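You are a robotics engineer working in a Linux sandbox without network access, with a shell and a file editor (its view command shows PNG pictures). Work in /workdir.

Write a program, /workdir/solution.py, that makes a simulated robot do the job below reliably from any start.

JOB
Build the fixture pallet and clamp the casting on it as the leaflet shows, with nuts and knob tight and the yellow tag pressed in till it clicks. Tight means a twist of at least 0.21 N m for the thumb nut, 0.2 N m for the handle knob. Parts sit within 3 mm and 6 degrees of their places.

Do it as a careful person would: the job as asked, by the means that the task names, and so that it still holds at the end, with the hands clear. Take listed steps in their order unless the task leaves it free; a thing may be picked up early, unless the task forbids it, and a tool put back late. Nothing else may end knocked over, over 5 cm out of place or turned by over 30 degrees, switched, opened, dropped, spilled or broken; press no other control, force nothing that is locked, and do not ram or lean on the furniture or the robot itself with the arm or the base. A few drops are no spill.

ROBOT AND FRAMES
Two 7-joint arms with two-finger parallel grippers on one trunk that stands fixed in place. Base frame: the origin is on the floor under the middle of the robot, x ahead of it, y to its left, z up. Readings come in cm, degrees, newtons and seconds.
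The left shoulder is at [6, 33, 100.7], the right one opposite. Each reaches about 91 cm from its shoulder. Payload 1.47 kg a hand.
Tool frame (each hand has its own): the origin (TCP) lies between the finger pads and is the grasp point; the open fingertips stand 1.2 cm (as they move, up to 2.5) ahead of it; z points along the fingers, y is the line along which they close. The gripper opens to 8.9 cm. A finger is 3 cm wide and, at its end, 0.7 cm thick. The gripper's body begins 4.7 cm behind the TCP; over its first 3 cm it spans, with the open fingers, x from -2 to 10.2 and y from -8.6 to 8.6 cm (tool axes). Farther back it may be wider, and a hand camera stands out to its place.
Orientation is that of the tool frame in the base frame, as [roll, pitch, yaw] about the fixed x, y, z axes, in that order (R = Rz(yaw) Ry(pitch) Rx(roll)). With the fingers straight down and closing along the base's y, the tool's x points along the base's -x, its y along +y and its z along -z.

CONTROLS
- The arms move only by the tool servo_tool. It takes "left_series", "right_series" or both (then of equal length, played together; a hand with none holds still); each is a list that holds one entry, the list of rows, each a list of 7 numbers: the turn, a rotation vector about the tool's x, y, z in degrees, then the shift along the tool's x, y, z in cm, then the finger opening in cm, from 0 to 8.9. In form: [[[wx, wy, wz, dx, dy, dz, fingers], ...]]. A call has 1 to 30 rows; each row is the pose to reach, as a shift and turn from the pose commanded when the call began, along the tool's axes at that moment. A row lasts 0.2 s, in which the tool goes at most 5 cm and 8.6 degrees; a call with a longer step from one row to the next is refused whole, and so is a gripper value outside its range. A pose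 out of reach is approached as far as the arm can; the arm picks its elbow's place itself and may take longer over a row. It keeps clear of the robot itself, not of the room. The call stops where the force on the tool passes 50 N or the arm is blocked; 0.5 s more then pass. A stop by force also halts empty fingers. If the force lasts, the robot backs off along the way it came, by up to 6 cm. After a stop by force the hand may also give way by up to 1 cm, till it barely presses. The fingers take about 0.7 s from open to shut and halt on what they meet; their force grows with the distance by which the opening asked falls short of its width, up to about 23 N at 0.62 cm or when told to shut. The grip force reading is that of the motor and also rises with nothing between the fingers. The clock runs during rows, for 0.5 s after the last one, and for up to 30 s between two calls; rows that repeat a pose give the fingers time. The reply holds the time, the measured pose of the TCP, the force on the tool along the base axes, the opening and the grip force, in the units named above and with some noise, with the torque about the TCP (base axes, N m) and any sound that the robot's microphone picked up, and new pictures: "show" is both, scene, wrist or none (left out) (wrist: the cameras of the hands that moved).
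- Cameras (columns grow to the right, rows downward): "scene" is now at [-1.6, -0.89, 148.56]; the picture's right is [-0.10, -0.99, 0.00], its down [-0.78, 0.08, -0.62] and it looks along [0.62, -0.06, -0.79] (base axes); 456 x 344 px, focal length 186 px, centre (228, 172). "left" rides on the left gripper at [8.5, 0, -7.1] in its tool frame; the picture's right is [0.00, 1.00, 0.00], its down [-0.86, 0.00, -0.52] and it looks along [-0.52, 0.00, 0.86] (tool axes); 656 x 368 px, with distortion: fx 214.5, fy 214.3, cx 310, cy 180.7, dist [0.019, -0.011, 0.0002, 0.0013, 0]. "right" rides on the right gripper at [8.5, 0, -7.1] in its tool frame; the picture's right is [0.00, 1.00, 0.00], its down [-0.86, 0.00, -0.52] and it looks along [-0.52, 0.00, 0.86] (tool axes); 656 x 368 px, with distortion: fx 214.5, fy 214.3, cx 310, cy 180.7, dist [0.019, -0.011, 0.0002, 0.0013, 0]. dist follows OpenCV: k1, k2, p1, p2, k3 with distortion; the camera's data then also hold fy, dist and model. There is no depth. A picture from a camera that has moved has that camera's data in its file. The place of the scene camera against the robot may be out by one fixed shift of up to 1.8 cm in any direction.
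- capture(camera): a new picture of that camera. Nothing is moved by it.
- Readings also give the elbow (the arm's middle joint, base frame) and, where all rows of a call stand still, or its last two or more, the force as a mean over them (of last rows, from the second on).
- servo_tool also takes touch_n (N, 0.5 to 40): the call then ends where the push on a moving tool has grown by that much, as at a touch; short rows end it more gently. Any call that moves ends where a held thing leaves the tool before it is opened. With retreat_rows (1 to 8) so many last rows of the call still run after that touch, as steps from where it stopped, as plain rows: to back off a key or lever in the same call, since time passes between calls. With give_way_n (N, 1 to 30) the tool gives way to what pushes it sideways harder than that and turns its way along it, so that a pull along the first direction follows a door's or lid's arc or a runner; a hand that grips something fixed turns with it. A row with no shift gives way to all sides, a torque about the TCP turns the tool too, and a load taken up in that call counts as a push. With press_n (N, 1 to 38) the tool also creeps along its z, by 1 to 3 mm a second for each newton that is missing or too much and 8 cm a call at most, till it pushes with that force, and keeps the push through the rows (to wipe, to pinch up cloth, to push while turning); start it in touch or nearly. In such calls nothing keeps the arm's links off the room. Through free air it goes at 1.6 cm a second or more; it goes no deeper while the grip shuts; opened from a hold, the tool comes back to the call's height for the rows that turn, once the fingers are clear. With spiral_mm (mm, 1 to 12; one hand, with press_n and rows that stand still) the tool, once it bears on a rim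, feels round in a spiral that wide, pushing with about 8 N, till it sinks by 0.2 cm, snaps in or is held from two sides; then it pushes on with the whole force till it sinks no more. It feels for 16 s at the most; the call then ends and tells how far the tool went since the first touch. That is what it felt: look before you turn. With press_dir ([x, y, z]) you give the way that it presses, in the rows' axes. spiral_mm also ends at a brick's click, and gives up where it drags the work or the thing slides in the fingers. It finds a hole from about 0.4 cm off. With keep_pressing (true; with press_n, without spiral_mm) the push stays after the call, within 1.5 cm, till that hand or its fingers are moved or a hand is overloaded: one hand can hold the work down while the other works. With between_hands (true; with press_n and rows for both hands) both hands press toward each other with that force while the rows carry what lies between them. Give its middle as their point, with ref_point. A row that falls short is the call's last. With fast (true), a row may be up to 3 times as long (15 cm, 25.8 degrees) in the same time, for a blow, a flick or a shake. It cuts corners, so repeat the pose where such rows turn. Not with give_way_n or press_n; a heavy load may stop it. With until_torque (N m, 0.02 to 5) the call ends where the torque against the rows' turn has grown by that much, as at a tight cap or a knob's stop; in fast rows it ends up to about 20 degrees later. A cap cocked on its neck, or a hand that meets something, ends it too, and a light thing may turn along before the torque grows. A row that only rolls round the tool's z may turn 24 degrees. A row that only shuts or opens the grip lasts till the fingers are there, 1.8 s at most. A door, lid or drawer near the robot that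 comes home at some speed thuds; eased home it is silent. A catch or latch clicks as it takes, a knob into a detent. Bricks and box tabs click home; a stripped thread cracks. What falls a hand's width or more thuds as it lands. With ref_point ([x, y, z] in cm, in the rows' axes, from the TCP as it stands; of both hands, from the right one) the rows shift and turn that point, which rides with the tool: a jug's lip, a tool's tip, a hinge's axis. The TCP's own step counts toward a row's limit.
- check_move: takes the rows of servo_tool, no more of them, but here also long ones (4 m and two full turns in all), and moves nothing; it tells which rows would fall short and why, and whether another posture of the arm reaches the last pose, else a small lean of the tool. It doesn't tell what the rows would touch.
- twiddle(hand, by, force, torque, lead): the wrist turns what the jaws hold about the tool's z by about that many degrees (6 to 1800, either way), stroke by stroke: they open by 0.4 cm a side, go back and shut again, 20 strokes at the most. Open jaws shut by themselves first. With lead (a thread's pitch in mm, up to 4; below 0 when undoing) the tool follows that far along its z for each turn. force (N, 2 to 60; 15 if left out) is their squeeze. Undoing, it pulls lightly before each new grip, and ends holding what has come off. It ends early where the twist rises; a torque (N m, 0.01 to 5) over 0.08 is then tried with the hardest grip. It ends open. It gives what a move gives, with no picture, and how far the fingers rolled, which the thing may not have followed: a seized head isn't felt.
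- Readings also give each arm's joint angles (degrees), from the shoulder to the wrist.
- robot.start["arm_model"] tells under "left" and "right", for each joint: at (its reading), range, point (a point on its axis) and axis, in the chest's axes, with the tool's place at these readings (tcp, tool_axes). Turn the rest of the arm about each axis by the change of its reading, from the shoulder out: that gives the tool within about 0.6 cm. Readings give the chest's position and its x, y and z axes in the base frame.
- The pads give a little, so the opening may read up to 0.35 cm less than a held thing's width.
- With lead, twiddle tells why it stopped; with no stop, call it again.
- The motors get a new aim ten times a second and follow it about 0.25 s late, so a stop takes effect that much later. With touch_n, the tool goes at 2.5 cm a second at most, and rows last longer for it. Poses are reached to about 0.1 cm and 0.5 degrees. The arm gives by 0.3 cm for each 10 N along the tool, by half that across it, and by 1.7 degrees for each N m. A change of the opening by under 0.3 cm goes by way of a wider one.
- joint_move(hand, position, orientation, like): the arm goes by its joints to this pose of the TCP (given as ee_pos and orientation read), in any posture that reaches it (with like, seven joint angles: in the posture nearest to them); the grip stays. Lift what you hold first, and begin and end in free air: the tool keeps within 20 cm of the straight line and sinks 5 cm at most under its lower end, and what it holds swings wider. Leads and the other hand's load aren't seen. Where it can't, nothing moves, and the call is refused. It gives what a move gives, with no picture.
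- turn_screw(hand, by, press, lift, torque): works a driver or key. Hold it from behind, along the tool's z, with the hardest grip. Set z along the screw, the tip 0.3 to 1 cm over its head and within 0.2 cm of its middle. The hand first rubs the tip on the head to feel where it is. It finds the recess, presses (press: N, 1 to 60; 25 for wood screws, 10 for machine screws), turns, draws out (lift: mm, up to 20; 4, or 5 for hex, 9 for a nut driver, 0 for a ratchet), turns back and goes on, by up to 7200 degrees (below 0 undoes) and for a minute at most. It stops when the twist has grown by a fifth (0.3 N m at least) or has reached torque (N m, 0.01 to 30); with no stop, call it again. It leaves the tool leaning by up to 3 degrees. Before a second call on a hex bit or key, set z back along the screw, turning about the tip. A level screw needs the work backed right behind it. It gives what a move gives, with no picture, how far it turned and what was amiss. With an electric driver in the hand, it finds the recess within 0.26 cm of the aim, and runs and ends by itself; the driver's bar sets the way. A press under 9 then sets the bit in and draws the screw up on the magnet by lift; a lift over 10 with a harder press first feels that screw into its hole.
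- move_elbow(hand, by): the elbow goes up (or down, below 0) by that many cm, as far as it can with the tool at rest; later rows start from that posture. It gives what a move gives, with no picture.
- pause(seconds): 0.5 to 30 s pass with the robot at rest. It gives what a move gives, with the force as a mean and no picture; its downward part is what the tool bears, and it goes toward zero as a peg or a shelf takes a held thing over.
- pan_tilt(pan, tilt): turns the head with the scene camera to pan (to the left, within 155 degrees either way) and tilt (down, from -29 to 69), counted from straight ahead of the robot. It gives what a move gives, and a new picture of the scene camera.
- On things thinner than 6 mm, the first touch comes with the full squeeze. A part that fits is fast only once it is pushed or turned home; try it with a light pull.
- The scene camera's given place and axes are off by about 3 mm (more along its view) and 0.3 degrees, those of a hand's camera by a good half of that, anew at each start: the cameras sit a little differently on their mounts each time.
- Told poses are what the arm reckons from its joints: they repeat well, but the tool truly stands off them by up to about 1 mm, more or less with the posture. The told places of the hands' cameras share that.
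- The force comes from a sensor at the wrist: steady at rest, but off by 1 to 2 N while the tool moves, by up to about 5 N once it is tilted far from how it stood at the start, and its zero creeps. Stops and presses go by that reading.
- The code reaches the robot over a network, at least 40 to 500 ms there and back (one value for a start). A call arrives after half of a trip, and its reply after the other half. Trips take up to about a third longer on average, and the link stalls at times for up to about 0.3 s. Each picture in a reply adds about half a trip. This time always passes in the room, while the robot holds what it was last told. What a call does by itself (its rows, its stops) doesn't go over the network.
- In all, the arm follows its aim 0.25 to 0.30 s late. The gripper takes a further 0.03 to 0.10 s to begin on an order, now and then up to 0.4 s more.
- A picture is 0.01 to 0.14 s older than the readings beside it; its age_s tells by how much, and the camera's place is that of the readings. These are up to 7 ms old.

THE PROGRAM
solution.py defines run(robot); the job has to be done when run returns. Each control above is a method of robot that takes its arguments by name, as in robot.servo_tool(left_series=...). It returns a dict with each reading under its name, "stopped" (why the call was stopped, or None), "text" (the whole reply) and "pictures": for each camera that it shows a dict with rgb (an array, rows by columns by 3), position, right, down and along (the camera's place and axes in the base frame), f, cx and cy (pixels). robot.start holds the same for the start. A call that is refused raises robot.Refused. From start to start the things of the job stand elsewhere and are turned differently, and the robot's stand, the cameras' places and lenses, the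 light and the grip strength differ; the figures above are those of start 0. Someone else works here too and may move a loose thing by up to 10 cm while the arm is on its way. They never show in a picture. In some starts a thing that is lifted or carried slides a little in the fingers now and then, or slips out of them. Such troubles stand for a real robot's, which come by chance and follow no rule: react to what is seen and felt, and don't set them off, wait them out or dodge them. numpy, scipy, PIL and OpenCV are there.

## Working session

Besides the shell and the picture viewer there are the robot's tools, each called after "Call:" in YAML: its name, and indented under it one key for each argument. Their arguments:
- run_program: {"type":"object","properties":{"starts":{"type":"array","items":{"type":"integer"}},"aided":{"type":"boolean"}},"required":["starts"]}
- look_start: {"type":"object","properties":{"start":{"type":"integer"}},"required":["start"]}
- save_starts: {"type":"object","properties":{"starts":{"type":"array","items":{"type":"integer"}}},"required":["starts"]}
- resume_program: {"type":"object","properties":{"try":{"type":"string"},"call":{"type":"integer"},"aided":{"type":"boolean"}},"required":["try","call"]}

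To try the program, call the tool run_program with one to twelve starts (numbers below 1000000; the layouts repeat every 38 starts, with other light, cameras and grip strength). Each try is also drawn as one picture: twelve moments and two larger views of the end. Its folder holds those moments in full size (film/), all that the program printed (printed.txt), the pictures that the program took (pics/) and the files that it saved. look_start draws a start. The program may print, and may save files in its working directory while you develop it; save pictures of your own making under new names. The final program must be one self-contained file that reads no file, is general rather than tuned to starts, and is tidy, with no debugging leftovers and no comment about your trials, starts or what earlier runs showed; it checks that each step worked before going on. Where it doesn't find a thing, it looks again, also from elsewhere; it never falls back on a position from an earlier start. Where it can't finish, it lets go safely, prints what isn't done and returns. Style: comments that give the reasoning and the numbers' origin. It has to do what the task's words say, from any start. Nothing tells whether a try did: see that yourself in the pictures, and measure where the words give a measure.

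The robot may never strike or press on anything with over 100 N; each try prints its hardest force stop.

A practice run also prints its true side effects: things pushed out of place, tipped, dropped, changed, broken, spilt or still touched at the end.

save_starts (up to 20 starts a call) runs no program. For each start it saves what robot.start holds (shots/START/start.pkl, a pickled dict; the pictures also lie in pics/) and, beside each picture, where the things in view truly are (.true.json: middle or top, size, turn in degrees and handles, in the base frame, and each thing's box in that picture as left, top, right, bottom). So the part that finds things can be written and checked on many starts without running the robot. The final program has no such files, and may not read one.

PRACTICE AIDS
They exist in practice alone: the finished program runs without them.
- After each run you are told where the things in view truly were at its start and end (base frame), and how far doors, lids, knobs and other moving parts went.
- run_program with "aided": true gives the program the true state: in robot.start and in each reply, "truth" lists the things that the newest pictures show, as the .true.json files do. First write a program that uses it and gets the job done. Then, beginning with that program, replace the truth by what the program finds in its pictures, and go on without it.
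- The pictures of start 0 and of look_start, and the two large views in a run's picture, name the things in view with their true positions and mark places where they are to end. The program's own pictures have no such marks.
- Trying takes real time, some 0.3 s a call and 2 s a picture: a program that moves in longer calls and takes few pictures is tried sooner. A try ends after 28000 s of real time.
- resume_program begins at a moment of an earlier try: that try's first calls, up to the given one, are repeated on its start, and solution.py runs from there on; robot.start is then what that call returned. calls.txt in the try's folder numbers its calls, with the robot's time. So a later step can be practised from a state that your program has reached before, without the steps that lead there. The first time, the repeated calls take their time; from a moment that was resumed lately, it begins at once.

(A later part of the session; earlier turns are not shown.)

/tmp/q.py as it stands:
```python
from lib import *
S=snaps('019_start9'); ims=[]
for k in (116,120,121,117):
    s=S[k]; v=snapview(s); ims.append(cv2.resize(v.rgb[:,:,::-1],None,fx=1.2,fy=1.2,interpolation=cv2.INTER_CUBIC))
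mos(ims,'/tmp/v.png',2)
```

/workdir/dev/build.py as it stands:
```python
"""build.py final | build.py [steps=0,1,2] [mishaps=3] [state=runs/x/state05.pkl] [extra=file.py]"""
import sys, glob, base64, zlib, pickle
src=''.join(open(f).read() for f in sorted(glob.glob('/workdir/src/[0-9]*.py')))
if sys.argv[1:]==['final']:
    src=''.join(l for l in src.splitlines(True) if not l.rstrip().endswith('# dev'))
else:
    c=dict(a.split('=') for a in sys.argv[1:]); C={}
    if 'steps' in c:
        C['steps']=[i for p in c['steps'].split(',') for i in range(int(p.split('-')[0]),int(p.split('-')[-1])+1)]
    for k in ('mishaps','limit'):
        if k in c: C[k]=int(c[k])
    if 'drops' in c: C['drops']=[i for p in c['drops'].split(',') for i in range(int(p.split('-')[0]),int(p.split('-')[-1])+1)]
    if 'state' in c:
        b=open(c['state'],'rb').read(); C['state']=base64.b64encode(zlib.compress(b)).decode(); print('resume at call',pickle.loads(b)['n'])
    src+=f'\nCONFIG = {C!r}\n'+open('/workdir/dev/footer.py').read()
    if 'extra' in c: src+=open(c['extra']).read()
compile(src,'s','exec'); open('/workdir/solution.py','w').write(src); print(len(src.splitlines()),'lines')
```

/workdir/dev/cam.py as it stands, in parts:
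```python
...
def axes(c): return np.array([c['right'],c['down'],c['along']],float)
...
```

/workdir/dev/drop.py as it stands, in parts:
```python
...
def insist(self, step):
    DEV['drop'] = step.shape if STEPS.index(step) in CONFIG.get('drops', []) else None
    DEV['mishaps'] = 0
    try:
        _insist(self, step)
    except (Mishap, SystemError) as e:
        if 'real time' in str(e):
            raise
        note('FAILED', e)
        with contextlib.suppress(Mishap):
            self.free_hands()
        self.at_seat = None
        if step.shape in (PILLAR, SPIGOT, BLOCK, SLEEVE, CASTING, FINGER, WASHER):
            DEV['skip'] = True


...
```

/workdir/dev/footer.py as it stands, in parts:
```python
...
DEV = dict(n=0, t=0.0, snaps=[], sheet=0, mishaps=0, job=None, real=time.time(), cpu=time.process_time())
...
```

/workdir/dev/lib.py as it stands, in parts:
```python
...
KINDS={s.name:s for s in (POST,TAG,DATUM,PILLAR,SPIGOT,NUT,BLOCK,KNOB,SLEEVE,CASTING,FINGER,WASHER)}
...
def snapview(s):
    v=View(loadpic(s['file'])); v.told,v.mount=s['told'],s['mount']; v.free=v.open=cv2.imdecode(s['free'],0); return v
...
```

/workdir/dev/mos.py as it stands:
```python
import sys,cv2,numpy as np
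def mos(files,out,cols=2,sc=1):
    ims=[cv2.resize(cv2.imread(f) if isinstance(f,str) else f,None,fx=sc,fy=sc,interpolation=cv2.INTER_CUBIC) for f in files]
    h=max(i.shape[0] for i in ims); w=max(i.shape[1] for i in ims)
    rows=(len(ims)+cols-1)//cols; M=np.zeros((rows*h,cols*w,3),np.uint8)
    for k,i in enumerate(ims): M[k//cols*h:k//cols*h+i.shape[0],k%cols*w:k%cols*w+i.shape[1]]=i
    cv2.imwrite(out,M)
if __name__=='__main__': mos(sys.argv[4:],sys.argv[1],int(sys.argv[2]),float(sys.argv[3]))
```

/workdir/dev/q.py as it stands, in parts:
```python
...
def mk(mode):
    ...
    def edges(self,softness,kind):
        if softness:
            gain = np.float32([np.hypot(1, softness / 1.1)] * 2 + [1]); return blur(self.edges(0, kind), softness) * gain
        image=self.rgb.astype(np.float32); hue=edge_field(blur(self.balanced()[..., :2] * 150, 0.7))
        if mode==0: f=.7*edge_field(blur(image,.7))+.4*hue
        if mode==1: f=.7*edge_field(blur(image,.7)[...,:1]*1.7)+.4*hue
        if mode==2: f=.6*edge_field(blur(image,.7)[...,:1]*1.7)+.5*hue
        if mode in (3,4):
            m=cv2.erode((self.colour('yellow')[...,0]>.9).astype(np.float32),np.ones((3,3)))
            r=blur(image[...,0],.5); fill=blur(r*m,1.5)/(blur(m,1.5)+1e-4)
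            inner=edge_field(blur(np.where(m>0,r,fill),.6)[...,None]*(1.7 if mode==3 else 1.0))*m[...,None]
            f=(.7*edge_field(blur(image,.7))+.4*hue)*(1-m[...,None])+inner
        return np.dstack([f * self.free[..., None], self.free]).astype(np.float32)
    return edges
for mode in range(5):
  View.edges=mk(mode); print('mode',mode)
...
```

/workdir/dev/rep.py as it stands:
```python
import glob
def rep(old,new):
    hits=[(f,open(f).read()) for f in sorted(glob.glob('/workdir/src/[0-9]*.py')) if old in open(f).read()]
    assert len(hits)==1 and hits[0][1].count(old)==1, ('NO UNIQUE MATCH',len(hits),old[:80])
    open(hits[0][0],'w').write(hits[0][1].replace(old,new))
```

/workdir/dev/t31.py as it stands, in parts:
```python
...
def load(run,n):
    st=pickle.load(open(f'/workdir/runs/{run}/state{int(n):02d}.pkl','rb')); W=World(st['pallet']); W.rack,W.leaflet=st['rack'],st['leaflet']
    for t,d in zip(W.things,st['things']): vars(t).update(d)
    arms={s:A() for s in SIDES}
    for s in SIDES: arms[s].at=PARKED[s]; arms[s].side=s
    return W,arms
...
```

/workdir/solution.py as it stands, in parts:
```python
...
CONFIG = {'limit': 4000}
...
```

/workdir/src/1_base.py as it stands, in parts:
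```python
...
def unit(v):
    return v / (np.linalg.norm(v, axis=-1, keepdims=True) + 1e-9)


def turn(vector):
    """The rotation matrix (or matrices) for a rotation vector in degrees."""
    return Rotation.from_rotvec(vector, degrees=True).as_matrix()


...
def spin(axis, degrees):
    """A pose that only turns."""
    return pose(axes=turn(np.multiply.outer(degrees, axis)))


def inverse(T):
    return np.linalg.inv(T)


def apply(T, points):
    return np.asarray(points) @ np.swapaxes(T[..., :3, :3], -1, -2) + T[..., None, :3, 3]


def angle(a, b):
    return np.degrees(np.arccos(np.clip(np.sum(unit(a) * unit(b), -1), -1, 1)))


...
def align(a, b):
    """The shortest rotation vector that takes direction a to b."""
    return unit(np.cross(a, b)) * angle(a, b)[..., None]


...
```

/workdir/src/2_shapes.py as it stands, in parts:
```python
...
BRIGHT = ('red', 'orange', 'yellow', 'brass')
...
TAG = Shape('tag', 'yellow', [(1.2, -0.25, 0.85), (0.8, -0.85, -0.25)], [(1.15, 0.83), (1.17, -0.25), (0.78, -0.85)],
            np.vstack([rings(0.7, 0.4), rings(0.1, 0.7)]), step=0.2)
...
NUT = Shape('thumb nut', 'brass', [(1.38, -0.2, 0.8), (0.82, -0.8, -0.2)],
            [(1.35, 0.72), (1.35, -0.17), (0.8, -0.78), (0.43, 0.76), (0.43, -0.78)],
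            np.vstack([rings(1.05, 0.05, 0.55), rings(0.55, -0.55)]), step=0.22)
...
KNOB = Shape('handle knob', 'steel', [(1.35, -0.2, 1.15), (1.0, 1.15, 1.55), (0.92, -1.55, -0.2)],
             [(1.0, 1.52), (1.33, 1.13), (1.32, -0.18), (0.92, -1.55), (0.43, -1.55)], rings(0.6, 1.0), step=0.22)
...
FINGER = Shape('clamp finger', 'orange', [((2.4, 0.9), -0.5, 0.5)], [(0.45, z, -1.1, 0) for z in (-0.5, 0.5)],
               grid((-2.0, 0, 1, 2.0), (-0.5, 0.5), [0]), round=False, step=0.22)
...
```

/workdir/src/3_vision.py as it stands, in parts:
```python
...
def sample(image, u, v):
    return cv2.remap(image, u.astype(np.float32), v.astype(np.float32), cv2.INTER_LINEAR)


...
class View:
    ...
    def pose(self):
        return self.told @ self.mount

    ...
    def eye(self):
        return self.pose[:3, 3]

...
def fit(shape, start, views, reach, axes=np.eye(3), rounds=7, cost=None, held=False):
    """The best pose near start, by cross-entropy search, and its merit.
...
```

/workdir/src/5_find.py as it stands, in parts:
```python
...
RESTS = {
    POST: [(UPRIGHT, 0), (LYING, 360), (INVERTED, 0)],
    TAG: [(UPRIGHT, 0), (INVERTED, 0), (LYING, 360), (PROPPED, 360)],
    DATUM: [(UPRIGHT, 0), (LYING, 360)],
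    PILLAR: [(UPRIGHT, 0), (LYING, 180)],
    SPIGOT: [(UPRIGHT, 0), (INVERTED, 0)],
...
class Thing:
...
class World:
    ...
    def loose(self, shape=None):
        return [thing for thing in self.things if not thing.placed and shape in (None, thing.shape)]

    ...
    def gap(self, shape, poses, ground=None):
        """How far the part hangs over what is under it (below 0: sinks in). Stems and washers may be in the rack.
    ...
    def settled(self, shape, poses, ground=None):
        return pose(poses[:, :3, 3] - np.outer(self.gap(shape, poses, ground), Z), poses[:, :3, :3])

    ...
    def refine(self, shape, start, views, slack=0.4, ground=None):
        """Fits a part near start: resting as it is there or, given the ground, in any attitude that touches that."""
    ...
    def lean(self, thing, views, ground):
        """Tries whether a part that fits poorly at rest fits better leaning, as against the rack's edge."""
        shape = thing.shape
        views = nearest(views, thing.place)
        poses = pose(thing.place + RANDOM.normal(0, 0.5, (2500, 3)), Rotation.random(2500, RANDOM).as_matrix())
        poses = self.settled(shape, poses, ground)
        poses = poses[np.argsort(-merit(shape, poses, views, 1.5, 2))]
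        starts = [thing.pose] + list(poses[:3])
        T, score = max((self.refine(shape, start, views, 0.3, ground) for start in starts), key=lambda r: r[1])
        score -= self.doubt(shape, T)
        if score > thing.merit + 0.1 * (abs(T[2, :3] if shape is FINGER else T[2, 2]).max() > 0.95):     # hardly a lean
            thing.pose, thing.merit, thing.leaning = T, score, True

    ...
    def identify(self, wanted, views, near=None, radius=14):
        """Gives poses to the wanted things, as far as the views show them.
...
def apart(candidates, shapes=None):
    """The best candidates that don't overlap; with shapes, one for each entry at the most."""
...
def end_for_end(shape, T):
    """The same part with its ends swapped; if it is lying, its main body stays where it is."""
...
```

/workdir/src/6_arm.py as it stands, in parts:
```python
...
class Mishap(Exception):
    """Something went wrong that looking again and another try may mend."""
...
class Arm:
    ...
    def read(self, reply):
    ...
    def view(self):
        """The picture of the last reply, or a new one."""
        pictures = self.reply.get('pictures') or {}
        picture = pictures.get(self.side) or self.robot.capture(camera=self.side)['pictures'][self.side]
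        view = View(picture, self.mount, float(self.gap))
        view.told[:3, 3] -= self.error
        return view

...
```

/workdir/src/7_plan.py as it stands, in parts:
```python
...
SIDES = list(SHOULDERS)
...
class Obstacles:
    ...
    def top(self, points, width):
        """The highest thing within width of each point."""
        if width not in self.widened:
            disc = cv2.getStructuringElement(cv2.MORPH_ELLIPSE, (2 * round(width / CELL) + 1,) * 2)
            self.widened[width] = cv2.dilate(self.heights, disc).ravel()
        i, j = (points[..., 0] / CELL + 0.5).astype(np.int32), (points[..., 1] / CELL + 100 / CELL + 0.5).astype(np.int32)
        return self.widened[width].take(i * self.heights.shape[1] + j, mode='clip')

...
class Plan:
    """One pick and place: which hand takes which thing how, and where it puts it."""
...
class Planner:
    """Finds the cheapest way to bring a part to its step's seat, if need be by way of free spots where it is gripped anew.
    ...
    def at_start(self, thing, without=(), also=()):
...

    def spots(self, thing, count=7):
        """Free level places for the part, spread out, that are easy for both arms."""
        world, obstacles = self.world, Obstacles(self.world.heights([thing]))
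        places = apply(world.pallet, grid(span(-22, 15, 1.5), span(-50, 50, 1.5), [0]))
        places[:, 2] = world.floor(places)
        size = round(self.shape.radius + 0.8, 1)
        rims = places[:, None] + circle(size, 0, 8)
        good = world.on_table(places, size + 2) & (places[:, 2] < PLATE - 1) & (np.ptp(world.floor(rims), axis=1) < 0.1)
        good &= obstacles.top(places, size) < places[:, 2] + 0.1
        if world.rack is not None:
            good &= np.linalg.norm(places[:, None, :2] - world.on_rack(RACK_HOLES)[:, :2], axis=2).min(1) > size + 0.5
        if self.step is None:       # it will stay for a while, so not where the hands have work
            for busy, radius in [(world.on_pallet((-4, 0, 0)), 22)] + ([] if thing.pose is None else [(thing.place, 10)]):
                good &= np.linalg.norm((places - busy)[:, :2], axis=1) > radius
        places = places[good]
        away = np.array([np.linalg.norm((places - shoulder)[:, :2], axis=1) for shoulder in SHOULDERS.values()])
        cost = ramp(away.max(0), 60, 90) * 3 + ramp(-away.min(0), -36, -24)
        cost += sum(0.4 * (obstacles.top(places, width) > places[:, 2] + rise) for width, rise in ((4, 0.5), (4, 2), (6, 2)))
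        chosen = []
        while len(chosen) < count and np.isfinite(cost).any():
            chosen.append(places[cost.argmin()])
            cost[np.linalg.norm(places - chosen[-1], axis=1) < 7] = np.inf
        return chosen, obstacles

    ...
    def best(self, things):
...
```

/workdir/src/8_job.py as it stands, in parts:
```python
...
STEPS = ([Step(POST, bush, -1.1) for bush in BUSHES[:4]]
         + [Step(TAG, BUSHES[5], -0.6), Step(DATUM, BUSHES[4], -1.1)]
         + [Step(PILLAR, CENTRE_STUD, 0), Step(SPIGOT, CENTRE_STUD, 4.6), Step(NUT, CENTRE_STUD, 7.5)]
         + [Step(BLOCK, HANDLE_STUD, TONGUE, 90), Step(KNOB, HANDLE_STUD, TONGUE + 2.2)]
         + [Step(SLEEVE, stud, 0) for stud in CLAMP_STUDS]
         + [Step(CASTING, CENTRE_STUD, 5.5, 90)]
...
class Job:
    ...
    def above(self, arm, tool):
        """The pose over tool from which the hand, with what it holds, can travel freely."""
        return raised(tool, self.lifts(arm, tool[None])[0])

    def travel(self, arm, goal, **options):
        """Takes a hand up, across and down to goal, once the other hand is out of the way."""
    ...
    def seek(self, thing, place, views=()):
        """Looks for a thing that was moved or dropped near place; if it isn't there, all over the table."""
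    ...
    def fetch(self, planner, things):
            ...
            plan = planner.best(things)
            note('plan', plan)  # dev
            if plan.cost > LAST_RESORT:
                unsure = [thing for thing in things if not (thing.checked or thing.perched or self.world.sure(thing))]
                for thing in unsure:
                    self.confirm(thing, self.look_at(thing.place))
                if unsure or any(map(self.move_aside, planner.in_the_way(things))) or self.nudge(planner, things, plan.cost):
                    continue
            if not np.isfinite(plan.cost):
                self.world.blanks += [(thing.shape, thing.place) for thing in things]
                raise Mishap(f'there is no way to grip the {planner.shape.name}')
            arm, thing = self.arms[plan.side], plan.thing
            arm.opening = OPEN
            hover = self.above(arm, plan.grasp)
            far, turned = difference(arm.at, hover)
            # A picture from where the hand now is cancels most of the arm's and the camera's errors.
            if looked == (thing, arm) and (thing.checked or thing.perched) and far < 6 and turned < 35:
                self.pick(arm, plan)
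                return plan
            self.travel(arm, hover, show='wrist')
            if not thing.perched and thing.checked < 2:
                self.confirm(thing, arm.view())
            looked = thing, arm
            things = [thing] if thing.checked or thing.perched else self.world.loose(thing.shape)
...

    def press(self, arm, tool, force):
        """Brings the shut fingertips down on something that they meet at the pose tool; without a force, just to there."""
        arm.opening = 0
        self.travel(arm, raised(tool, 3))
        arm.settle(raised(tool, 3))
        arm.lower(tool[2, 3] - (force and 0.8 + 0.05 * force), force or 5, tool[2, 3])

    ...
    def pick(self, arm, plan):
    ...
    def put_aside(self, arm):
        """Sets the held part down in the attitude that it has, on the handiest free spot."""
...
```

```bash
cd /workdir/dev; sed -i 's/blur(image,.7)\[...,:1\]\*1.7/blur(image[...,[0,0,0]],.7)/; s/inner=edge_field(blur(np.where(m>0,r,fill),.6)\[...,None\]\*(1.7 if mode==3 else 1.0))/inner=edge_field(np.dstack([blur(np.where(m>0,r,fill),.6)]*3)*(1.0 if mode==3 else .6))/; s/for mode in range(5)/for mode in range(1,5)/' q.py; python q.py
```

```text
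mode 1
 6:  @0: 0.78 @180: 0.41 @90: 0.44/74 (0.39) @61: 0.63/-37 (0.49)  free 0.83@6/0 0.82@6/-2 0.82@3/-32 0.82@5/-6
 13:  @0: 0.53 @180: 0.44 @90: 0.37/-179 (0.34) @61: 0.66/-180 (0.42)  free 0.64@25/-161 0.64@25/-161 0.64@25/-162 0.64@23/-163
 15:  @0: 0.36 @180: 0.67 @90: 0.27/-157 (0.25) @61: 0.38/-177 (0.36)  free 0.67@176/89 0.67@176/87 0.67@176/84 0.67@176/89
 17:  @0: 0.43 @180: 0.36 @90: 0.29/-142 (0.27) @61: 0.54/-180 (0.48)  free 0.60@29/74 0.54@8/-171 0.54@8/-171 0.53@9/-170
mode 2
 6:  @0: 0.76 @180: 0.41 @90: 0.44/74 (0.39) @61: 0.63/-37 (0.48)  free 0.81@6/-3 0.81@6/-1 0.81@6/-3 0.81@6/-1
 13:  @0: 0.53 @180: 0.45 @90: 0.36/-179 (0.33) @61: 0.64/-180 (0.40)  free 0.69@55/-178 0.64@25/-161 0.64@25/-161 0.64@25/-162
 15:  @0: 0.36 @180: 0.66 @90: 0.26/-119 (0.24) @61: 0.38/179 (0.35)  free 0.68@32/-142 0.68@32/-141 0.68@32/-142 0.66@175/93
 17:  @0: 0.43 @180: 0.36 @90: 0.29/-142 (0.27) @61: 0.52/-180 (0.48)  free 0.60@28/74 0.53@9/-172 0.53@9/-173 0.53@8/-172
mode 3
 6:  @0: 0.76 @180: 0.42 @90: 0.41/73 (0.39) @61: 0.60/-38 (0.49)  free 0.83@3/-41 0.83@3/-41 0.83@3/-40 0.83@3/-44
 13:  @0: 0.48 @180: 0.40 @90: 0.34/-179 (0.32) @61: 0.64/-178 (0.43)  free 0.61@24/-161 0.61@24/-161 0.61@24/-161 0.61@23/-161
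 15:  @0: 0.34 @180: 0.67 @90: 0.31/-39 (0.26) @61: 0.40/179 (0.35)  free 0.70@33/-142 0.70@33/-142 0.68@29/-142 0.67@177/46
 17:  @0: 0.39 @180: 0.36 @90: 0.33/-141 (0.27) @61: 0.52/-179 (0.45)  free 0.56@29/71 0.50@8/-175 0.49@8/-176 0.49@8/176
mode 4
 6:  @0: 0.76 @180: 0.42 @90: 0.41/74 (0.39) @61: 0.60/-38 (0.49)  free 0.82@3/-40 0.82@3/-48 0.75@8/-91 0.70@178/137
 13:  @0: 0.48 @180: 0.40 @90: 0.34/-179 (0.32) @61: 0.64/-177 (0.40)  free 0.62@23/-161 0.61@23/-162 0.61@22/-160 0.61@22/-159
 15:  @0: 0.34 @180: 0.67 @90: 0.31/-39 (0.27) @61: 0.40/180 (0.34)  free 0.68@32/-34 0.67@177/49 0.67@177/45 0.67@177/49
 17:  @0: 0.39 @180: 0.36 @90: 0.33/-141 (0.27) @61: 0.52/-179 (0.45)  free 0.56@29/71 0.56@29/72 0.49@8/159 0.49@8/-175
```

```bash
cd /workdir/dev; cat > /tmp/e.py <<'E'
from rep import rep
rep('''    """The spread of log brightness over the top of a nut or the tag: up to 0.05 on the flat head, twice that or more
    if the part is upturned. The outline fits about as well either way up.
    """''','''    """The spread of log brightness over the top of a nut or the tag, where that faces the cameras: up to 0.05 on the
    flat head, twice that or more if the part lies otherwise. The outline fits about as well in any attitude.
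    """''')
rep('''        weight = sample(view.open, u, v).min(1) / depth.mean(1)
''','''        facing = np.sum(unit(view.eye - poses[:, :3, 3]) * poses[:, :3, 2], 1) > 0.5
        weight = facing * sample(view.open, u, v).min(1) / depth.mean(1)
''')
rep("if shape in (NUT, TAG) and not softness and poses[0, 2, 2] > 0.9:","if shape in (NUT, TAG) and not softness:")
rep('''        if ground:      # so much freedom gains 0.05 by chance
            return fit(shape, start, views, (slack, slack, slack, swing, swing, 0 if shape.round else swing), start[:3, :3],
                       rounds=9, cost=lambda T: 0.05 + 0.4 * np.maximum(abs(self.gap(shape, T, ground)) - 0.15, 0))
''','''        if ground:
            return fit(shape, start, views, (slack, slack, slack, swing, swing, 0 if shape.round else swing), start[:3, :3],
                       rounds=9, cost=lambda poses: self.unsteady(shape, poses, ground))
''')
rep('''    def find_rack(self, views):''','''    def unsteady(self, shape, poses, ground):
        """The penalty on a leaning part: 0.05 for what so much freedom gains by chance, and more if it hangs in the air,
        sinks in or has nothing to lean on.
        """
        points = apply(poses, shape.surface)
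        heights = points[..., 2]
        leans = np.where(heights < ground.top(points, 0.4) + 0.25, heights, 0).max(1) > heights.min(1) + 0.4
        return 0.05 + 0.4 * np.maximum(abs(self.gap(shape, poses, ground)) - 0.15, 0) + 0.1 * ~leans

    def find_rack(self, views):''')
rep('''                    if (period == 360 or shape in (NUT, TAG, KNOB)) and thing.merit > 0.2:
                        # The sweep is too coarse to tell the ends apart.
                        other = Thing(shape, *self.refine(shape, end_for_end(shape, thing.pose), views, ground=ground))
                        thing = max(thing, other, key=lambda t: t.merit)
''','''                    if (period == 360 or shape in (NUT, TAG, KNOB)) and thing.merit > 0.2:
                        for T in lookalikes(shape, thing.pose):
                            thing = max(thing, Thing(shape, *self.refine(shape, T, views, ground=ground)), key=lambda t: t.merit)
''')
rep('''def end_for_end(shape, T):
    """The same part with its ends swapped; if it is lying, its main body stays where it is."""
    if shape.round and abs(T[2, 2]) > 0.99:
        return T @ spin(X, 180)
''','''def lookalikes(shape, T):
    """What a sweep is too coarse to tell from T: the part with its ends swapped, or a stubby one turned any other way.

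    If it is lying, its main body stays where it is.
    """
    if shape.round and abs(T[2, 2]) > 0.99:
        return [T @ spin(X, 180)]
''')
rep('''        return body @ spin(X if shape.round else Z, 180) @ inverse(middle)
    return pose(body[:3, 3], turn(Z * 180) @ body[:3, :3]) @ inverse(middle)
''','''        return [body @ spin(X if shape.round else Z, 180) @ inverse(middle)]
    return pose(body[:3, 3]) @ spin(Z, np.arange(45, 360, 45)) @ pose(axes=body[:3, :3]) @ inverse(middle)
''')
rep('''        doubt = 0.15 * sum(s is shape and np.linalg.norm(p - T[:3, 3]) < 3 for s, p in self.blanks)
''','''        blanks = sum(s is shape and np.linalg.norm(p - T[:3, 3]) < 3 for s, p in self.blanks)
        doubt = 0.15 * min(blanks, 0.5 if shape.colour in BRIGHT else 3)        # a bright colour leaves little doubt
''')
E
PYTHONPATH=. python /tmp/e.py; grep -n "end_for_end" ../src/*; cat > q.py <<'E'
from lib import *
from t31 import load
def note(*a): pass
sets=pickle.load(open('/tmp/sets.pkl','rb')); ims=[]
for j,(run,i,n,T0,ss) in enumerate(sets):
    shape=KINDS[n]; V=[snapview(s) for s in ss]
    for v in V: v.free=v.open
    sts=[pickle.load(open(f,'rb')) for f in sorted(glob.glob(f'/workdir/runs/{run}/state*.pkl'))]
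    k=max(s['step'] for s in sts if s['n']<=ss[0]['call']); W,_=load(run,k)
    th=min((t for t in W.loose(shape) if t.pose is not None),key=lambda t:np.linalg.norm(t.place-T0[:3,3]))
    t0=time.time(); W.identify([th],V,T0[:3,3],3)
    print(j,n,f'{time.time()-t0:.0f}s',ss[0]['text'],f'@{angle(T0[:3,2],Z):.0f} ->', None if th.pose is None else f'{th.merit:.2f} @{angle(th.pose[:3,2],Z):.0f} moved {np.linalg.norm(th.place-T0[:3,3]):.2f} {angle(th.pose[:3,2],T0[:3,2]):.0f} {th.pose[:3,2]}',flush=True)
E
python q.py
```

```text
0 thumb nut 2s second 0.87 @0 -> 0.87 @0 moved 0.00 0 [0. 0. 1.]
1 thumb nut 2s second 0.77 @0 -> 0.77 @0 moved 0.00 0 [0. 0. 1.]
2 thumb nut 1s second 0.68 @0 -> 0.68 @0 moved 0.00 0 [0. 0. 1.]
3 thumb nut 0s second 0.76 @180 -> 0.76 @180 moved 0.00 0 [ 0. -0. -1.]
4 thumb nut 1s second 0.44 @90 -> 0.44 @90 moved 0.00 0 [ 0.71 -0.7   0.  ]
5 thumb nut 1s second 0.50 @61 -> 0.49 @61 moved 0.01 0 [0.87 0.07 0.48]
6 tag 0s sought 0.75 @0 -> 0.75 @0 moved 0.00 0 [0. 0. 1.]
7 thumb nut 0s sought 0.80 @0 -> 0.80 @0 moved 0.00 0 [0. 0. 1.]
8 thumb nut 0s sought 0.70 @180 -> 0.70 @180 moved 0.00 0 [ 0. -0. -1.]
9 thumb nut 0s sought 0.75 @180 -> 0.75 @180 moved 0.00 0 [ 0. -0. -1.]
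10 thumb nut 1s second 0.48 @90 -> 0.48 @90 moved 0.00 0 [ 0.71 -0.7   0.  ]
11 thumb nut 1s sought 0.48 @0 -> 0.48 @0 moved 0.00 0 [0. 0. 1.]
12 thumb nut 0s sought 0.61 @0 -> 0.72 @0 moved 0.00 0 [0. 0. 1.]
13 tag 1s second 0.62 @61 -> 0.62 @61 moved 0.00 0 [-0.87 -0.01  0.48]
14 thumb nut 0s sought 0.72 @0 -> 0.72 @0 moved 0.00 0 [0. 0. 1.]
15 tag 1s sought 0.65 @180 -> 0.65 @180 moved 0.00 0 [ 0. -0. -1.]
16 thumb nut 0s sought 0.79 @0 -> 0.79 @0 moved 0.00 0 [0. 0. 1.]
17 tag 2s second 0.51 @41 -> 0.51 @50 moved 0.27 73 [-0.76 -0.03  0.65]
18 thumb nut 2s second 0.68 @0 -> 0.68 @0 moved 0.00 0 [0. 0. 1.]
19 thumb nut 1s second 0.68 @0 -> 0.68 @0 moved 0.00 0 [0. 0. 1.]
```

```bash
cd /workdir/dev; cat > /tmp/e.py <<'E'
from rep import rep
rep('''        if score > thing.merit + 0.1 * (abs(T[2, :3] if shape is FINGER else T[2, 2]).max() > 0.95):     # hardly a lean
''','''        off_rest = angle(abs(T[2, :3]), np.eye(3)) if shape is FINGER else \\
            [abs(angle(T[:3, 2], Z) - angle(axes[:, 2], Z)) for axes, _ in RESTS[shape]]
        if score > thing.merit + 0.1 * (min(off_rest) < 16):        # hardly a lean
''')
rep('''            if not np.isfinite(plan.cost):
                self.world.blanks += [(thing.shape, thing.place) for thing in things]
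                raise Mishap(f'there is no way to grip the {planner.shape.name}')
''','''            if not np.isfinite(plan.cost):
                if self.lay_anew(planner, things):
                    continue
                for thing in things:        # it may have been seen wrongly
                    thing.checked = 0
                    self.world.blanks.append((thing.shape, thing.place))
                raise Mishap(f'there is no way to grip the {planner.shape.name}')
''')
rep('''    def press(self, arm, tool, force):''','''    def lay_anew(self, planner, things):
        """Takes one of the things as it lies and lets it come to rest in the open; tells whether there was a way to."""
        plan = min(map(planner.any_grip, things), key=lambda plan: plan.cost)
        note('lay anew', plan.cost, plan.thing)  # dev
        if np.isfinite(plan.cost):
            arm = self.arms[plan.side]
            self.travel(arm, self.above(arm, plan.grasp))
            self.pick(arm, plan)
            self.put_aside(arm)
            self.seek(plan.thing, plan.thing.place)
        return np.isfinite(plan.cost)

    def press(self, arm, tool, force):''')
rep('''    def spots(self, thing, count=7):''','''    def any_grip(self, thing):
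        starts, table = self.at_start(thing)
        k, p, g = np.unravel_index(table.argmin(), table.shape)
        return Plan(table.min(), thing, SIDES[k], starts[p], g, None, False)

    def spots(self, thing, count=7):''')
E
PYTHONPATH=. python /tmp/e.py; python q.py | sed -n '5,6p;11p;14p;18p'; grep -n "def angle" -A4 ../src/1_base.py; cat > q2.py <<'E'
from lib import *
from t31 import load
def note(*a): pass
W,arms=load('021_start57',4); th=W.loose(TAG)[0]
P=Planner(W,arms,TAG,STEPS[4])
for z in ([.24,.6,.76],[-.76,-.03,.65],[-.875,0,.485]):
    z=unit(np.array(z)); th.pose=W.settled(TAG,pose(np.array([[41.9,-18.4,75.1]]),turn(align(Z,z[None]))))[0]
    if z[0]>0: th.pose[2,3]=75.04
    p=P.best([th]); print(z,th.place,p.cost,P.any_grip(th).cost)
E
python q2.py; (time python t8.py 19 33 9 13 24 7) 2>&1 | cut -c1-200
```

```text
4 thumb nut 1s second 0.44 @90 -> 0.44 @90 moved 0.00 0 [ 0.71 -0.7   0.  ]
5 thumb nut 1s second 0.50 @61 -> 0.49 @61 moved 0.01 0 [0.87 0.07 0.48]
10 thumb nut 1s second 0.48 @90 -> 0.48 @90 moved 0.00 0 [ 0.71 -0.7   0.  ]
13 tag 1s second 0.62 @61 -> 0.62 @61 moved 0.00 0 [-0.87 -0.01  0.48]
17 tag 2s second 0.51 @41 -> 0.49 @61 moved 0.33 81 [-0.87 -0.01  0.48]
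57:def angle(a, b):
58-    return np.degrees(np.arccos(np.clip(np.sum(unit(a) * unit(b), -1), -1, 1)))
59-
60-
61-def bearing(v):
[0.24 0.6  0.76] [ 41.9  -18.4   75.04] inf 4.501086433124785
[-0.76 -0.03  0.65] [ 41.9  -18.4   75.14] 2.427955283466681 0.8024258552639045
[-0.87  0.    0.48] [ 41.9  -18.4   75.17] 2.6280552285350405 0.6942201256752014
7 28s
9 15s llar:82@90 nger:59@28L
13 12s
19 20s tag:39@180!59
24 19s llar:73@90 post:51@90
33 22s  nut:66@180

real	1m11.232s
user	1m57.406s
sys	0m1.488s
```

```bash
cd /workdir; python - <<'E'
s=open('dev/drop.py').read()
s=s.replace("    DEV['drop'] = step.shape if STEPS.index(step) in CONFIG.get('drops', []) else None\n",
"    DEV.setdefault('rng', np.random.default_rng(int(abs(self.robot.start['pictures']['scene']['rgb'].astype(int).sum()))))\n    DEV['drop'] = step.shape if STEPS.index(step) in CONFIG.get('drops', []) and DEV['rng'].random() < 0.27 else None\n")
open('dev/drop.py','w').write(s)
E
python dev/build.py drops=0-19 mishaps=6 limit=1900 extra=dev/drop.py
```

```text
2427 lines
```

Call:
run_program:
  starts: [57,62,45,66,40,41,43,44,46,48,49,50]
  aided: true

```text
start 57: the program ran to its end; ended at 671 s after 164 calls; force stops 0; side effects: none; picture: runs/022_start57/film.png
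truly, at the start (base frame, cm): rest post middle [65.1, 2.7, 77.3], turned -130.0 degrees; rest post middle [78.9, 2.6, 77.3], turned 159.0 degrees; rest post middle [58.1, 3.7, 77.3], turned 29.0 degrees; rest post middle [50.9, 4.1, 77.3], turned 73.0 degrees; centre pillar middle [65.1, -32.1, 76.3], turned -35.0 degrees; locating spigot middle [55.9, 33.2, 75.5], turned 137.0 degrees; datum ball middle [81.2, 19.8, 76.7], turned -179.0 degrees; handle block middle [75.8, 32.2, 75.1], turned -47.0 degrees; casting middle [71.2, 55.2, 75.7], turned 29.0 degrees; clamp sleeve middle [71.0, -17.0, 80.1], turned -90.0 degrees; clamp finger middle [41.7, 1.8, 74.5], turned -101.0 degrees; clamp washer middle [47.5, -17.0, 76.6], turned -90.0 degrees; clamp sleeve middle [71.0, -24.0, 80.1], turned -90.0 degrees; clamp finger middle [72.6, -29.8, 74.5], turned 27.0 degrees; clamp washer middle [47.5, -24.0, 76.6], turned -90.0 degrees; thumb nut middle [61.8, -25.7, 76.4], turned 57.0 degrees
truly, at the end (base frame, cm): rest post middle [68.1, 14.7, 78.3], turned 149.0 degrees; rest post middle [55.6, 20.0, 79.4], turned 169.0 degrees; rest post middle [70.4, 12.0, 79.4], turned -120.0 degrees; rest post middle [70.4, 20.0, 79.4], turned 28.0 degrees; centre pillar middle [65.1, -32.1, 76.3], turned -35.0 degrees; locating spigot middle [55.9, 33.2, 75.5], turned 137.0 degrees; datum ball middle [81.2, 19.8, 76.7], turned -179.0 degrees; handle block middle [75.8, 32.2, 75.1], turned -47.0 degrees; casting middle [71.2, 55.2, 75.7], turned 29.0 degrees; clamp sleeve middle [71.0, -17.0, 80.1], turned -90.0 degrees; clamp finger middle [41.7, 1.8, 74.5], turned -101.0 degrees; clamp washer middle [47.5, -17.0, 76.6], turned -90.0 degrees; clamp sleeve middle [71.0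, -24.0, 80.1], turned -90.0 degrees; clamp finger middle [72.6, -29.8, 74.5], turned 27.0 degrees; clamp washer middle [47.5, -24.0, 76.6], turned -90.0 degrees; thumb nut middle [61.8, -25.7, 76.4], turned 57.0 degrees
rest post: the rest post slipped from the fingers
rest post: the rest post slipped from the fingers
rest post: no rest post is to be seen
ution.py", line 2273, in call
    raise SystemError('real time limit')
SystemError: real time limit

sim 671 real 1921 cpu 287 calls 164

start 62: the program ran to its end; ended at 758 s after 185 calls; force stops 0; side effects: none; picture: runs/022_start62/film.png
truly, at the start (base frame, cm): rest post middle [68.9, -17.8, 77.3], turned -12.0 degrees; rest post middle [37.9, 0.5, 75.1], turned 176.0 degrees; rest post middle [49.7, -43.1, 77.3], turned -151.0 degrees; rest post middle [44.2, -41.2, 77.3], turned 28.0 degrees; centre pillar middle [61.9, -1.2, 75.7], turned 4.0 degrees; locating spigot middle [37.6, 25.7, 75.5], turned 94.0 degrees; datum ball middle [66.2, -24.6, 76.7], turned 1.0 degrees; handle block middle [37.6, 38.8, 75.1], turned -104.0 degrees; casting middle [60.8, 46.5, 75.7], turned 175.0 degrees; clamp sleeve middle [58.0, -21.6, 80.1], turned -92.0 degrees; clamp finger middle [39.5, -11.9, 76.1], turned -89.0 degrees; clamp washer middle [34.6, -21.0, 76.6], turned -92.0 degrees; clamp sleeve middle [57.9, -28.6, 80.1], turned -92.0 degrees; clamp finger middle [52.3, -29.7, 76.1], turned 85.0 degrees; clamp washer middle [34.4, -28.0, 76.6], turned -92.0 degrees; thumb nut middle [48.5, -6.6, 76.4], turned -70.0 degrees
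truly, at the end (base frame, cm): rest post middle [60.4, 7.0, 79.4], turned 178.0 degrees; rest post middle [45.6, 15.0, 79.4], turned 27.0 degrees; rest post middle [66.1, -46.7, 75.1], turned -35.0 degrees; rest post middle [60.5, 15.0, 79.4], turned -33.0 degrees; centre pillar middle [61.9, -1.2, 75.7], turned 4.0 degrees; locating spigot middle [37.6, 25.7, 75.5], turned 94.0 degrees; datum ball middle [66.2, -24.6, 76.7], turned 1.0 degrees; handle block middle [37.6, 38.8, 75.1], turned -104.0 degrees; casting middle [60.8, 46.5, 75.7], turned 175.0 degrees; clamp sleeve middle [58.0, -21.6, 80.1], turned -92.0 degrees; clamp finger middle [39.5, -11.9, 76.1], turned -89.0 degrees; clamp washer middle [34.6, -21.0, 76.6], turned -92.0 degrees; clamp sleeve middle [57.8, -28.6, 80.1], turned -91.0 degrees; clamp finger middle [52.3, -28.8, 76.1], turned 88.0 degrees; clamp washer middle [34.4, -28.0, 76.6], turned -92.0 degrees; thumb nut middle [48.5, -6.6, 76.4], turned -70.0 degrees
rest post: the rest post slipped from the fingers
rest post: the rest post slipped from the fingers
rest post: the left arm does not get there
ution.py", line 2273, in call
    raise SystemError('real time limit')
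SystemError: real time limit

sim 757 real 1901 cpu 222 calls 184

start 45: the program ran to its end; ended at 648 s after 222 calls; force stops 0; side effects: none; picture: runs/022_start45/film.png
truly, at the start (base frame, cm): rest post middle [66.9, -46.0, 77.3], turned -70.0 degrees; rest post middle [62.5, -8.1, 77.3], turned 36.0 degrees; rest post middle [45.1, -44.4, 77.3], turned 114.0 degrees; rest post middle [89.1, -31.5, 77.3], turned 3.0 degrees; centre pillar middle [78.5, -22.0, 76.3], turned 12.0 degrees; locating spigot middle [48.5, 22.5, 75.5], turned 80.0 degrees; datum ball middle [50.7, -6.0, 76.7], turned -53.0 degrees; handle block middle [52.9, 49.9, 75.1], turned -165.0 degrees; casting middle [69.5, 30.9, 75.7], turned 88.0 degrees; clamp sleeve middle [71.0, -27.0, 80.1], turned -90.0 degrees; clamp finger middle [56.5, -19.3, 76.1], turned -140.0 degrees; clamp washer middle [47.5, -27.0, 76.6], turned -90.0 degrees; clamp sleeve middle [71.0, -34.0, 80.1], turned -90.0 degrees; clamp finger middle [50.7, -39.6, 74.5], turned 39.0 degrees; clamp washer middle [47.5, -34.0, 76.6], turned -90.0 degrees; thumb nut middle [40.1, 10.9, 74.8], turned -44.0 degrees
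truly, at the end (base frame, cm): rest post middle [55.5, 10.0, 79.4], turned -129.0 degrees; rest post middle [70.4, 10.1, 79.4], turned 66.0 degrees; rest post middle [70.4, 2.0, 79.4], turned -6.0 degrees; rest post middle [55.6, 2.0, 79.4], turned -63.0 degrees; centre pillar middle [63.0, 6.0, 79.5], turned 28.0 degrees; locating spigot middle [63.0, 6.1, 83.3], turned -71.0 degrees; datum ball middle [73.6, -0.6, 78.8], turned -28.0 degrees; handle block middle [47.8, 6.0, 77.9], turned 90.0 degrees; casting middle [69.5, 30.9, 75.7], turned 88.0 degrees; clamp sleeve middle [71.0, -27.0, 80.1], turned -90.0 degrees; clamp finger middle [56.5, -19.3, 76.1], turned -140.0 degrees; clamp washer middle [47.5, -27.0, 76.6], turned -90.0 degrees; clamp sleeve middle [72.5, 13.7, 81.7], turned -75.0 degrees; clamp finger middle [50.7, -39.6, 74.5], turned 39.0 degrees; clamp washer middle [47.5, -34.0, 76.6], turned -90.0 degrees; thumb nut middle [63.0, 6.0, 86.2], turned -34.0 degrees
datum ball: the datum ball slipped from the fingers
ution.py", line 2273, in call
    raise SystemError('real time limit')
SystemError: real time limit

sim 648 real 1901 cpu 125 calls 222

start 66: the simulator could not run this start; take another

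start 40: the simulator could not run this start; take another

start 41: the program ran to its end; ended at 599 s after 134 calls; force stops 0; side effects: none; picture: runs/022_start41/film.png
truly, at the start (base frame, cm): rest post middle [36.5, -8.4, 77.3], turned 179.0 degrees; rest post middle [57.3, -36.0, 77.3], turned 54.0 degrees; rest post middle [68.8, -2.0, 77.3], turned -146.0 degrees; rest post middle [62.4, -38.5, 77.3], turned -124.0 degrees; centre pillar middle [73.9, -23.0, 76.3], turned -33.0 degrees; locating spigot middle [42.4, 33.7, 75.5], turned -92.0 degrees; datum ball middle [49.5, -33.9, 76.7], turned -1.0 degrees; handle block middle [46.0, 48.2, 75.1], turned 142.0 degrees; casting middle [67.0, 48.2, 75.7], turned 84.0 degrees; clamp sleeve middle [66.0, -22.0, 80.1], turned -90.0 degrees; clamp finger middle [51.8, -27.0, 76.1], turned 116.0 degrees; clamp washer middle [42.5, -22.0, 76.6], turned -90.0 degrees; clamp sleeve middle [66.0, -29.0, 80.1], turned -90.0 degrees; clamp finger middle [46.8, -3.1, 75.3], turned 146.0 degrees; clamp washer middle [42.5, -29.0, 76.6], turned -90.0 degrees; thumb nut middle [36.3, 0.7, 74.8], turned -49.0 degrees
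truly, at the end (base frame, cm): rest post middle [50.6, 15.0, 79.4], turned -7.0 degrees; rest post middle [65.4, 15.0, 79.4], turned -86.0 degrees; rest post middle [65.4, 7.0, 79.4], turned 115.0 degrees; centre pillar middle [73.9, -23.0, 76.3], turned -33.0 degrees; locating spigot middle [42.4, 33.7, 75.5], turned -92.0 degrees; datum ball middle [49.5, -33.9, 76.7], turned -1.0 degrees; handle block middle [46.0, 48.2, 75.1], turned 142.0 degrees; casting middle [67.0, 48.2, 75.7], turned 84.0 degrees; clamp sleeve middle [66.0, -22.0, 80.1], turned -90.0 degrees; clamp finger middle [51.8, -27.0, 76.1], turned 116.0 degrees; clamp washer middle [42.5, -22.0, 76.6], turned -90.0 degrees; clamp finger middle [46.8, -3.1, 75.3], turned 146.0 degrees; clamp washer middle [42.5, -29.0, 76.6], turned -90.0 degrees; thumb nut middle [36.3, 0.7, 74.8], turned -49.0 degrees; thumb nut middle [46.0, -38.5, 74.8], turned -158.0 degrees; thumb nut middle [37.1, -18.5, 75.4], turned -107.0 degrees
rest post: the rest post slipped from the fingers
rest post: no rest post is to be seen
rest post: no rest post is to be seen
ution.py", line 2273, in call
    raise SystemError('real time limit')
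SystemError: real time limit

sim 598 real 1900 cpu 285 calls 134

start 43: the simulator could not run this start; take another

start 44: the simulator could not run this start; take another

start 46: the program ran to its end; ended at 650 s after 245 calls; force stops 0; side effects: fp casting is still touched; picture: runs/022_start46/film.png
truly, at the start (base frame, cm): rest post middle [36.9, -4.5, 77.3], turned 102.0 degrees; rest post middle [76.5, -5.3, 77.3], turned -58.0 degrees; rest post middle [58.4, -46.5, 75.1], turned 177.0 degrees; rest post middle [71.7, -12.9, 77.3], turned 49.0 degrees; centre pillar middle [52.9, -10.8, 75.8], turned 4.0 degrees; locating spigot middle [47.1, 19.2, 75.5], turned 6.0 degrees; datum ball middle [74.8, -40.7, 76.7], turned -67.0 degrees; handle block middle [47.3, 35.3, 75.1], turned -119.0 degrees; casting middle [64.9, 31.0, 75.7], turned -86.0 degrees; clamp sleeve middle [66.0, -32.0, 80.1], turned -90.0 degrees; clamp finger middle [46.0, -12.3, 74.5], turned -177.0 degrees; clamp washer middle [42.5, -32.0, 76.6], turned -90.0 degrees; clamp sleeve middle [66.0, -39.0, 80.1], turned -90.0 degrees; clamp finger middle [50.2, -44.9, 74.5], turned 50.0 degrees; clamp washer middle [42.5, -39.0, 76.6], turned -90.0 degrees; thumb nut middle [71.7, -28.8, 74.8], turned 21.0 degrees
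truly, at the end (base frame, cm): rest post middle [65.4, 5.0, 79.4], turned -132.0 degrees; rest post middle [50.6, -2.9, 79.4], turned 34.0 degrees; centre pillar middle [58.0, 1.0, 79.5], turned -8.0 degrees; locating spigot middle [58.0, 1.0, 83.3], turned -143.0 degrees; handle block middle [42.8, 1.1, 77.9], turned 90.0 degrees; casting middle [58.1, 1.0, 84.4], turned -54.0 degrees; clamp sleeve middle [48.4, -6.5, 81.7], turned 9.0 degrees; clamp finger middle [46.0, -12.3, 74.5], turned -177.0 degrees; clamp washer middle [42.5, -32.0, 76.6], turned -90.0 degrees; clamp sleeve middle [67.5, 8.6, 81.7], turned -75.0 degrees; clamp finger middle [50.2, -44.9, 74.5], turned 50.0 degrees; clamp washer middle [42.5, -39.0, 76.6], turned -90.0 degrees; thumb nut middle [71.7, -28.8, 74.8], turned 21.0 degrees; thumb nut middle [58.0, 1.0, 86.2], turned -36.0 degrees; thumb nut middle [43.0, -45.0, 74.8], turned 17.0 degrees; handle knob middle [42.8, 1.1, 81.2], turned 11.0 degrees
rest post: the rest post slipped from the fingers
clamp sleeve: the clamp sleeve slipped from the fingers
ution.py", line 2273, in call
    raise SystemError('real time limit')
SystemError: real time limit

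sim 650 real 1906 cpu 125 calls 245

start 48: the program ran to its end; ended at 853 s after 251 calls; force stops 0; side effects: none; picture: runs/022_start48/film.png
truly, at the start (base frame, cm): rest post middle [56.1, -16.8, 77.3], turned 57.0 degrees; rest post middle [83.1, -44.9, 77.3], turned -75.0 degrees; rest post middle [79.5, -54.3, 77.3], turned 20.0 degrees; rest post middle [81.3, -8.9, 77.3], turned -35.0 degrees; centre pillar middle [76.6, -23.5, 76.3], turned 104.0 degrees; locating spigot middle [48.2, 43.2, 75.5], turned 28.0 degrees; datum ball middle [65.7, -16.2, 76.7], turned -55.0 degrees; handle block middle [45.6, 18.7, 75.1], turned 68.0 degrees; casting middle [62.2, 19.5, 75.7], turned -94.0 degrees; clamp sleeve middle [71.0, -37.0, 80.1], turned -90.0 degrees; clamp finger middle [57.1, -42.7, 76.1], turned -60.0 degrees; clamp washer middle [47.5, -37.0, 76.6], turned -90.0 degrees; clamp sleeve middle [71.0, -44.0, 80.1], turned -90.0 degrees; clamp finger middle [52.2, -49.8, 74.5], turned 89.0 degrees; clamp washer middle [47.5, -44.0, 76.6], turned -90.0 degrees; thumb nut middle [40.7, -30.7, 74.8], turned 131.0 degrees
truly, at the end (base frame, cm): rest post middle [70.4, 0.0, 79.4], turned 86.0 degrees; rest post middle [70.4, -8.0, 79.4], turned 30.0 degrees; rest post middle [55.6, -8.0, 79.4], turned -73.0 degrees; rest post middle [55.6, 0.0, 79.4], turned -120.0 degrees; centre pillar middle [83.5, -8.0, 75.8], turned 58.0 degrees; locating spigot middle [48.2, 43.2, 75.5], turned 28.0 degrees; datum ball middle [73.6, -10.6, 78.8], turned -124.0 degrees; handle block middle [45.6, 18.7, 75.1], turned 68.0 degrees; casting middle [62.2, 19.5, 75.7], turned -94.0 degrees; clamp sleeve middle [50.0, -25.6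, 80.1], turned -120.0 degrees; clamp finger middle [57.1, -42.7, 76.1], turned -60.0 degrees; clamp sleeve middle [71.0, -44.0, 80.1], turned -90.0 degrees; clamp finger middle [52.2, -49.8, 74.5], turned 89.0 degrees; thumb nut middle [40.7, -30.7, 74.8], turned 131.0 degrees; thumb nut middle [57.5, -53.3, 74.8], turned -16.0 degrees; thumb nut middle [40.3, -23.0, 74.8], turned -36.0 degrees
rest post: the rest post slipped from the fingers
rest post: the rest post slipped from the fingers
datum ball: the datum ball slipped from the fingers
datum ball: the datum ball slipped from the fingers
centre pillar: the centre pillar slipped from the fingers
centre pillar: the centre pillar slipped from the fingers
ution.py", line 2273, in call
    raise SystemError('real time limit')
SystemError: real time limit

sim 852 real 1923 cpu 185 calls 251

start 49: the simulator could not run this start; take another

start 50: the program ran to its end; ended at 774 s after 246 calls; force stops 0; side effects: fp nut1 is still touched; picture: runs/022_start50/film.png
truly, at the start (base frame, cm): rest post middle [35.5, 13.6, 77.3], turned -124.0 degrees; rest post middle [46.7, -42.4, 77.3], turned -47.0 degrees; rest post middle [60.9, -45.3, 77.3], turned -16.0 degrees; rest post middle [74.9, -40.6, 77.3], turned 92.0 degrees; centre pillar middle [56.7, -40.1, 76.3], turned -17.0 degrees; locating spigot middle [45.4, 22.9, 75.5], turned -155.0 degrees; datum ball middle [73.2, -29.7, 76.7], turned 24.0 degrees; handle block middle [41.5, 35.2, 75.1], turned 154.0 degrees; casting middle [66.6, 45.5, 75.7], turned 111.0 degrees; clamp sleeve middle [66.0, -27.0, 80.1], turned -90.0 degrees; clamp finger middle [52.5, -11.8, 76.1], turned -113.0 degrees; clamp washer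 middle [42.5, -27.0, 76.6], turned -90.0 degrees; clamp sleeve middle [66.0, -34.0, 80.1], turned -90.0 degrees; clamp finger middle [37.3, -7.8, 74.5], turned 118.0 degrees; clamp washer middle [42.5, -34.0, 76.6], turned -90.0 degrees; thumb nut middle [62.3, -8.4, 75.4], turned -20.0 degrees
truly, at the end (base frame, cm): rest post middle [50.6, 2.0, 79.4], turned -39.0 degrees; rest post middle [65.4, 10.0, 79.4], turned 119.0 degrees; rest post middle [50.6, 10.0, 79.4], turned 139.0 degrees; rest post middle [65.4, 2.0, 79.4], turned 121.0 degrees; locating spigot middle [58.0, 6.0, 83.3], turned 54.0 degrees; datum ball middle [68.6, -0.6, 78.8], turned -66.0 degrees; handle block middle [41.5, 35.2, 75.1], turned 154.0 degrees; casting middle [66.6, 45.5, 75.7], turned 111.0 degrees; clamp sleeve middle [66.0, -27.0, 80.1], turned -90.0 degrees; clamp finger middle [52.5, -11.8, 76.1], turned -113.0 degrees; clamp washer middle [42.5, -27.0, 76.6], turned -90.0 degrees; clamp sleeve middle [66.0, -34.0, 80.1], turned -90.0 degrees; clamp finger middle [37.3, -7.8, 74.5], turned 118.0 degrees; clamp washer middle [42.5, -34.0, 76.6], turned -90.0 degrees; thumb nut middle [60.8, -7.8, 75.4], turned -20.0 degrees; thumb nut middle [73.0, -14.0, 74.8], turned 155.0 degrees
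rest post: the rest post slipped from the fingers
rest post: the rest post slipped from the fingers
tag: the tag slipped from the fingers
thumb nut: the thumb nut slipped from the fingers
ution.py", line 2273, in call
    raise SystemError('real time limit')
SystemError: real time limit

sim 774 real 1904 cpu 179 calls 246
```

```bash
cd /workdir; uptime; ps aux --sort=-%cpu | head -5 | cut -c1-160; python dev/s.py 022 | cut -c1-1500
```

```text
 00:34:56 up 14:45,  0 users,  load average: 0.00, 0.20, 3.25
USER       PID %CPU %MEM    VSZ   RSS TTY      STAT START   TIME COMMAND
root        51  1.0  0.0      0     0 ?        S    Dec23   9:15 [kswapd0]
root     23438  0.4  0.0      0     0 ?        I    00:05   0:07 [kdamond.0]
root         1  0.3  0.3  67648 15012 ?        S<Ll Dec23   2:56 /process_api --firecracker-init --addr 0.0.0.0:2024 --max-ws-buffer-size 32768 --block-local-co
## 022_start40Traceback (most recent call last):
  File "/workdir/dev/s.py", line 5, in <module>
    for l in open(d+'/notes.txt'):
             ~~~~^^^^^^^^^^^^^^^^
FileNotFoundError: [Errno 2] No such file or directory: '/workdir/runs/022_start40/notes.txt'
```

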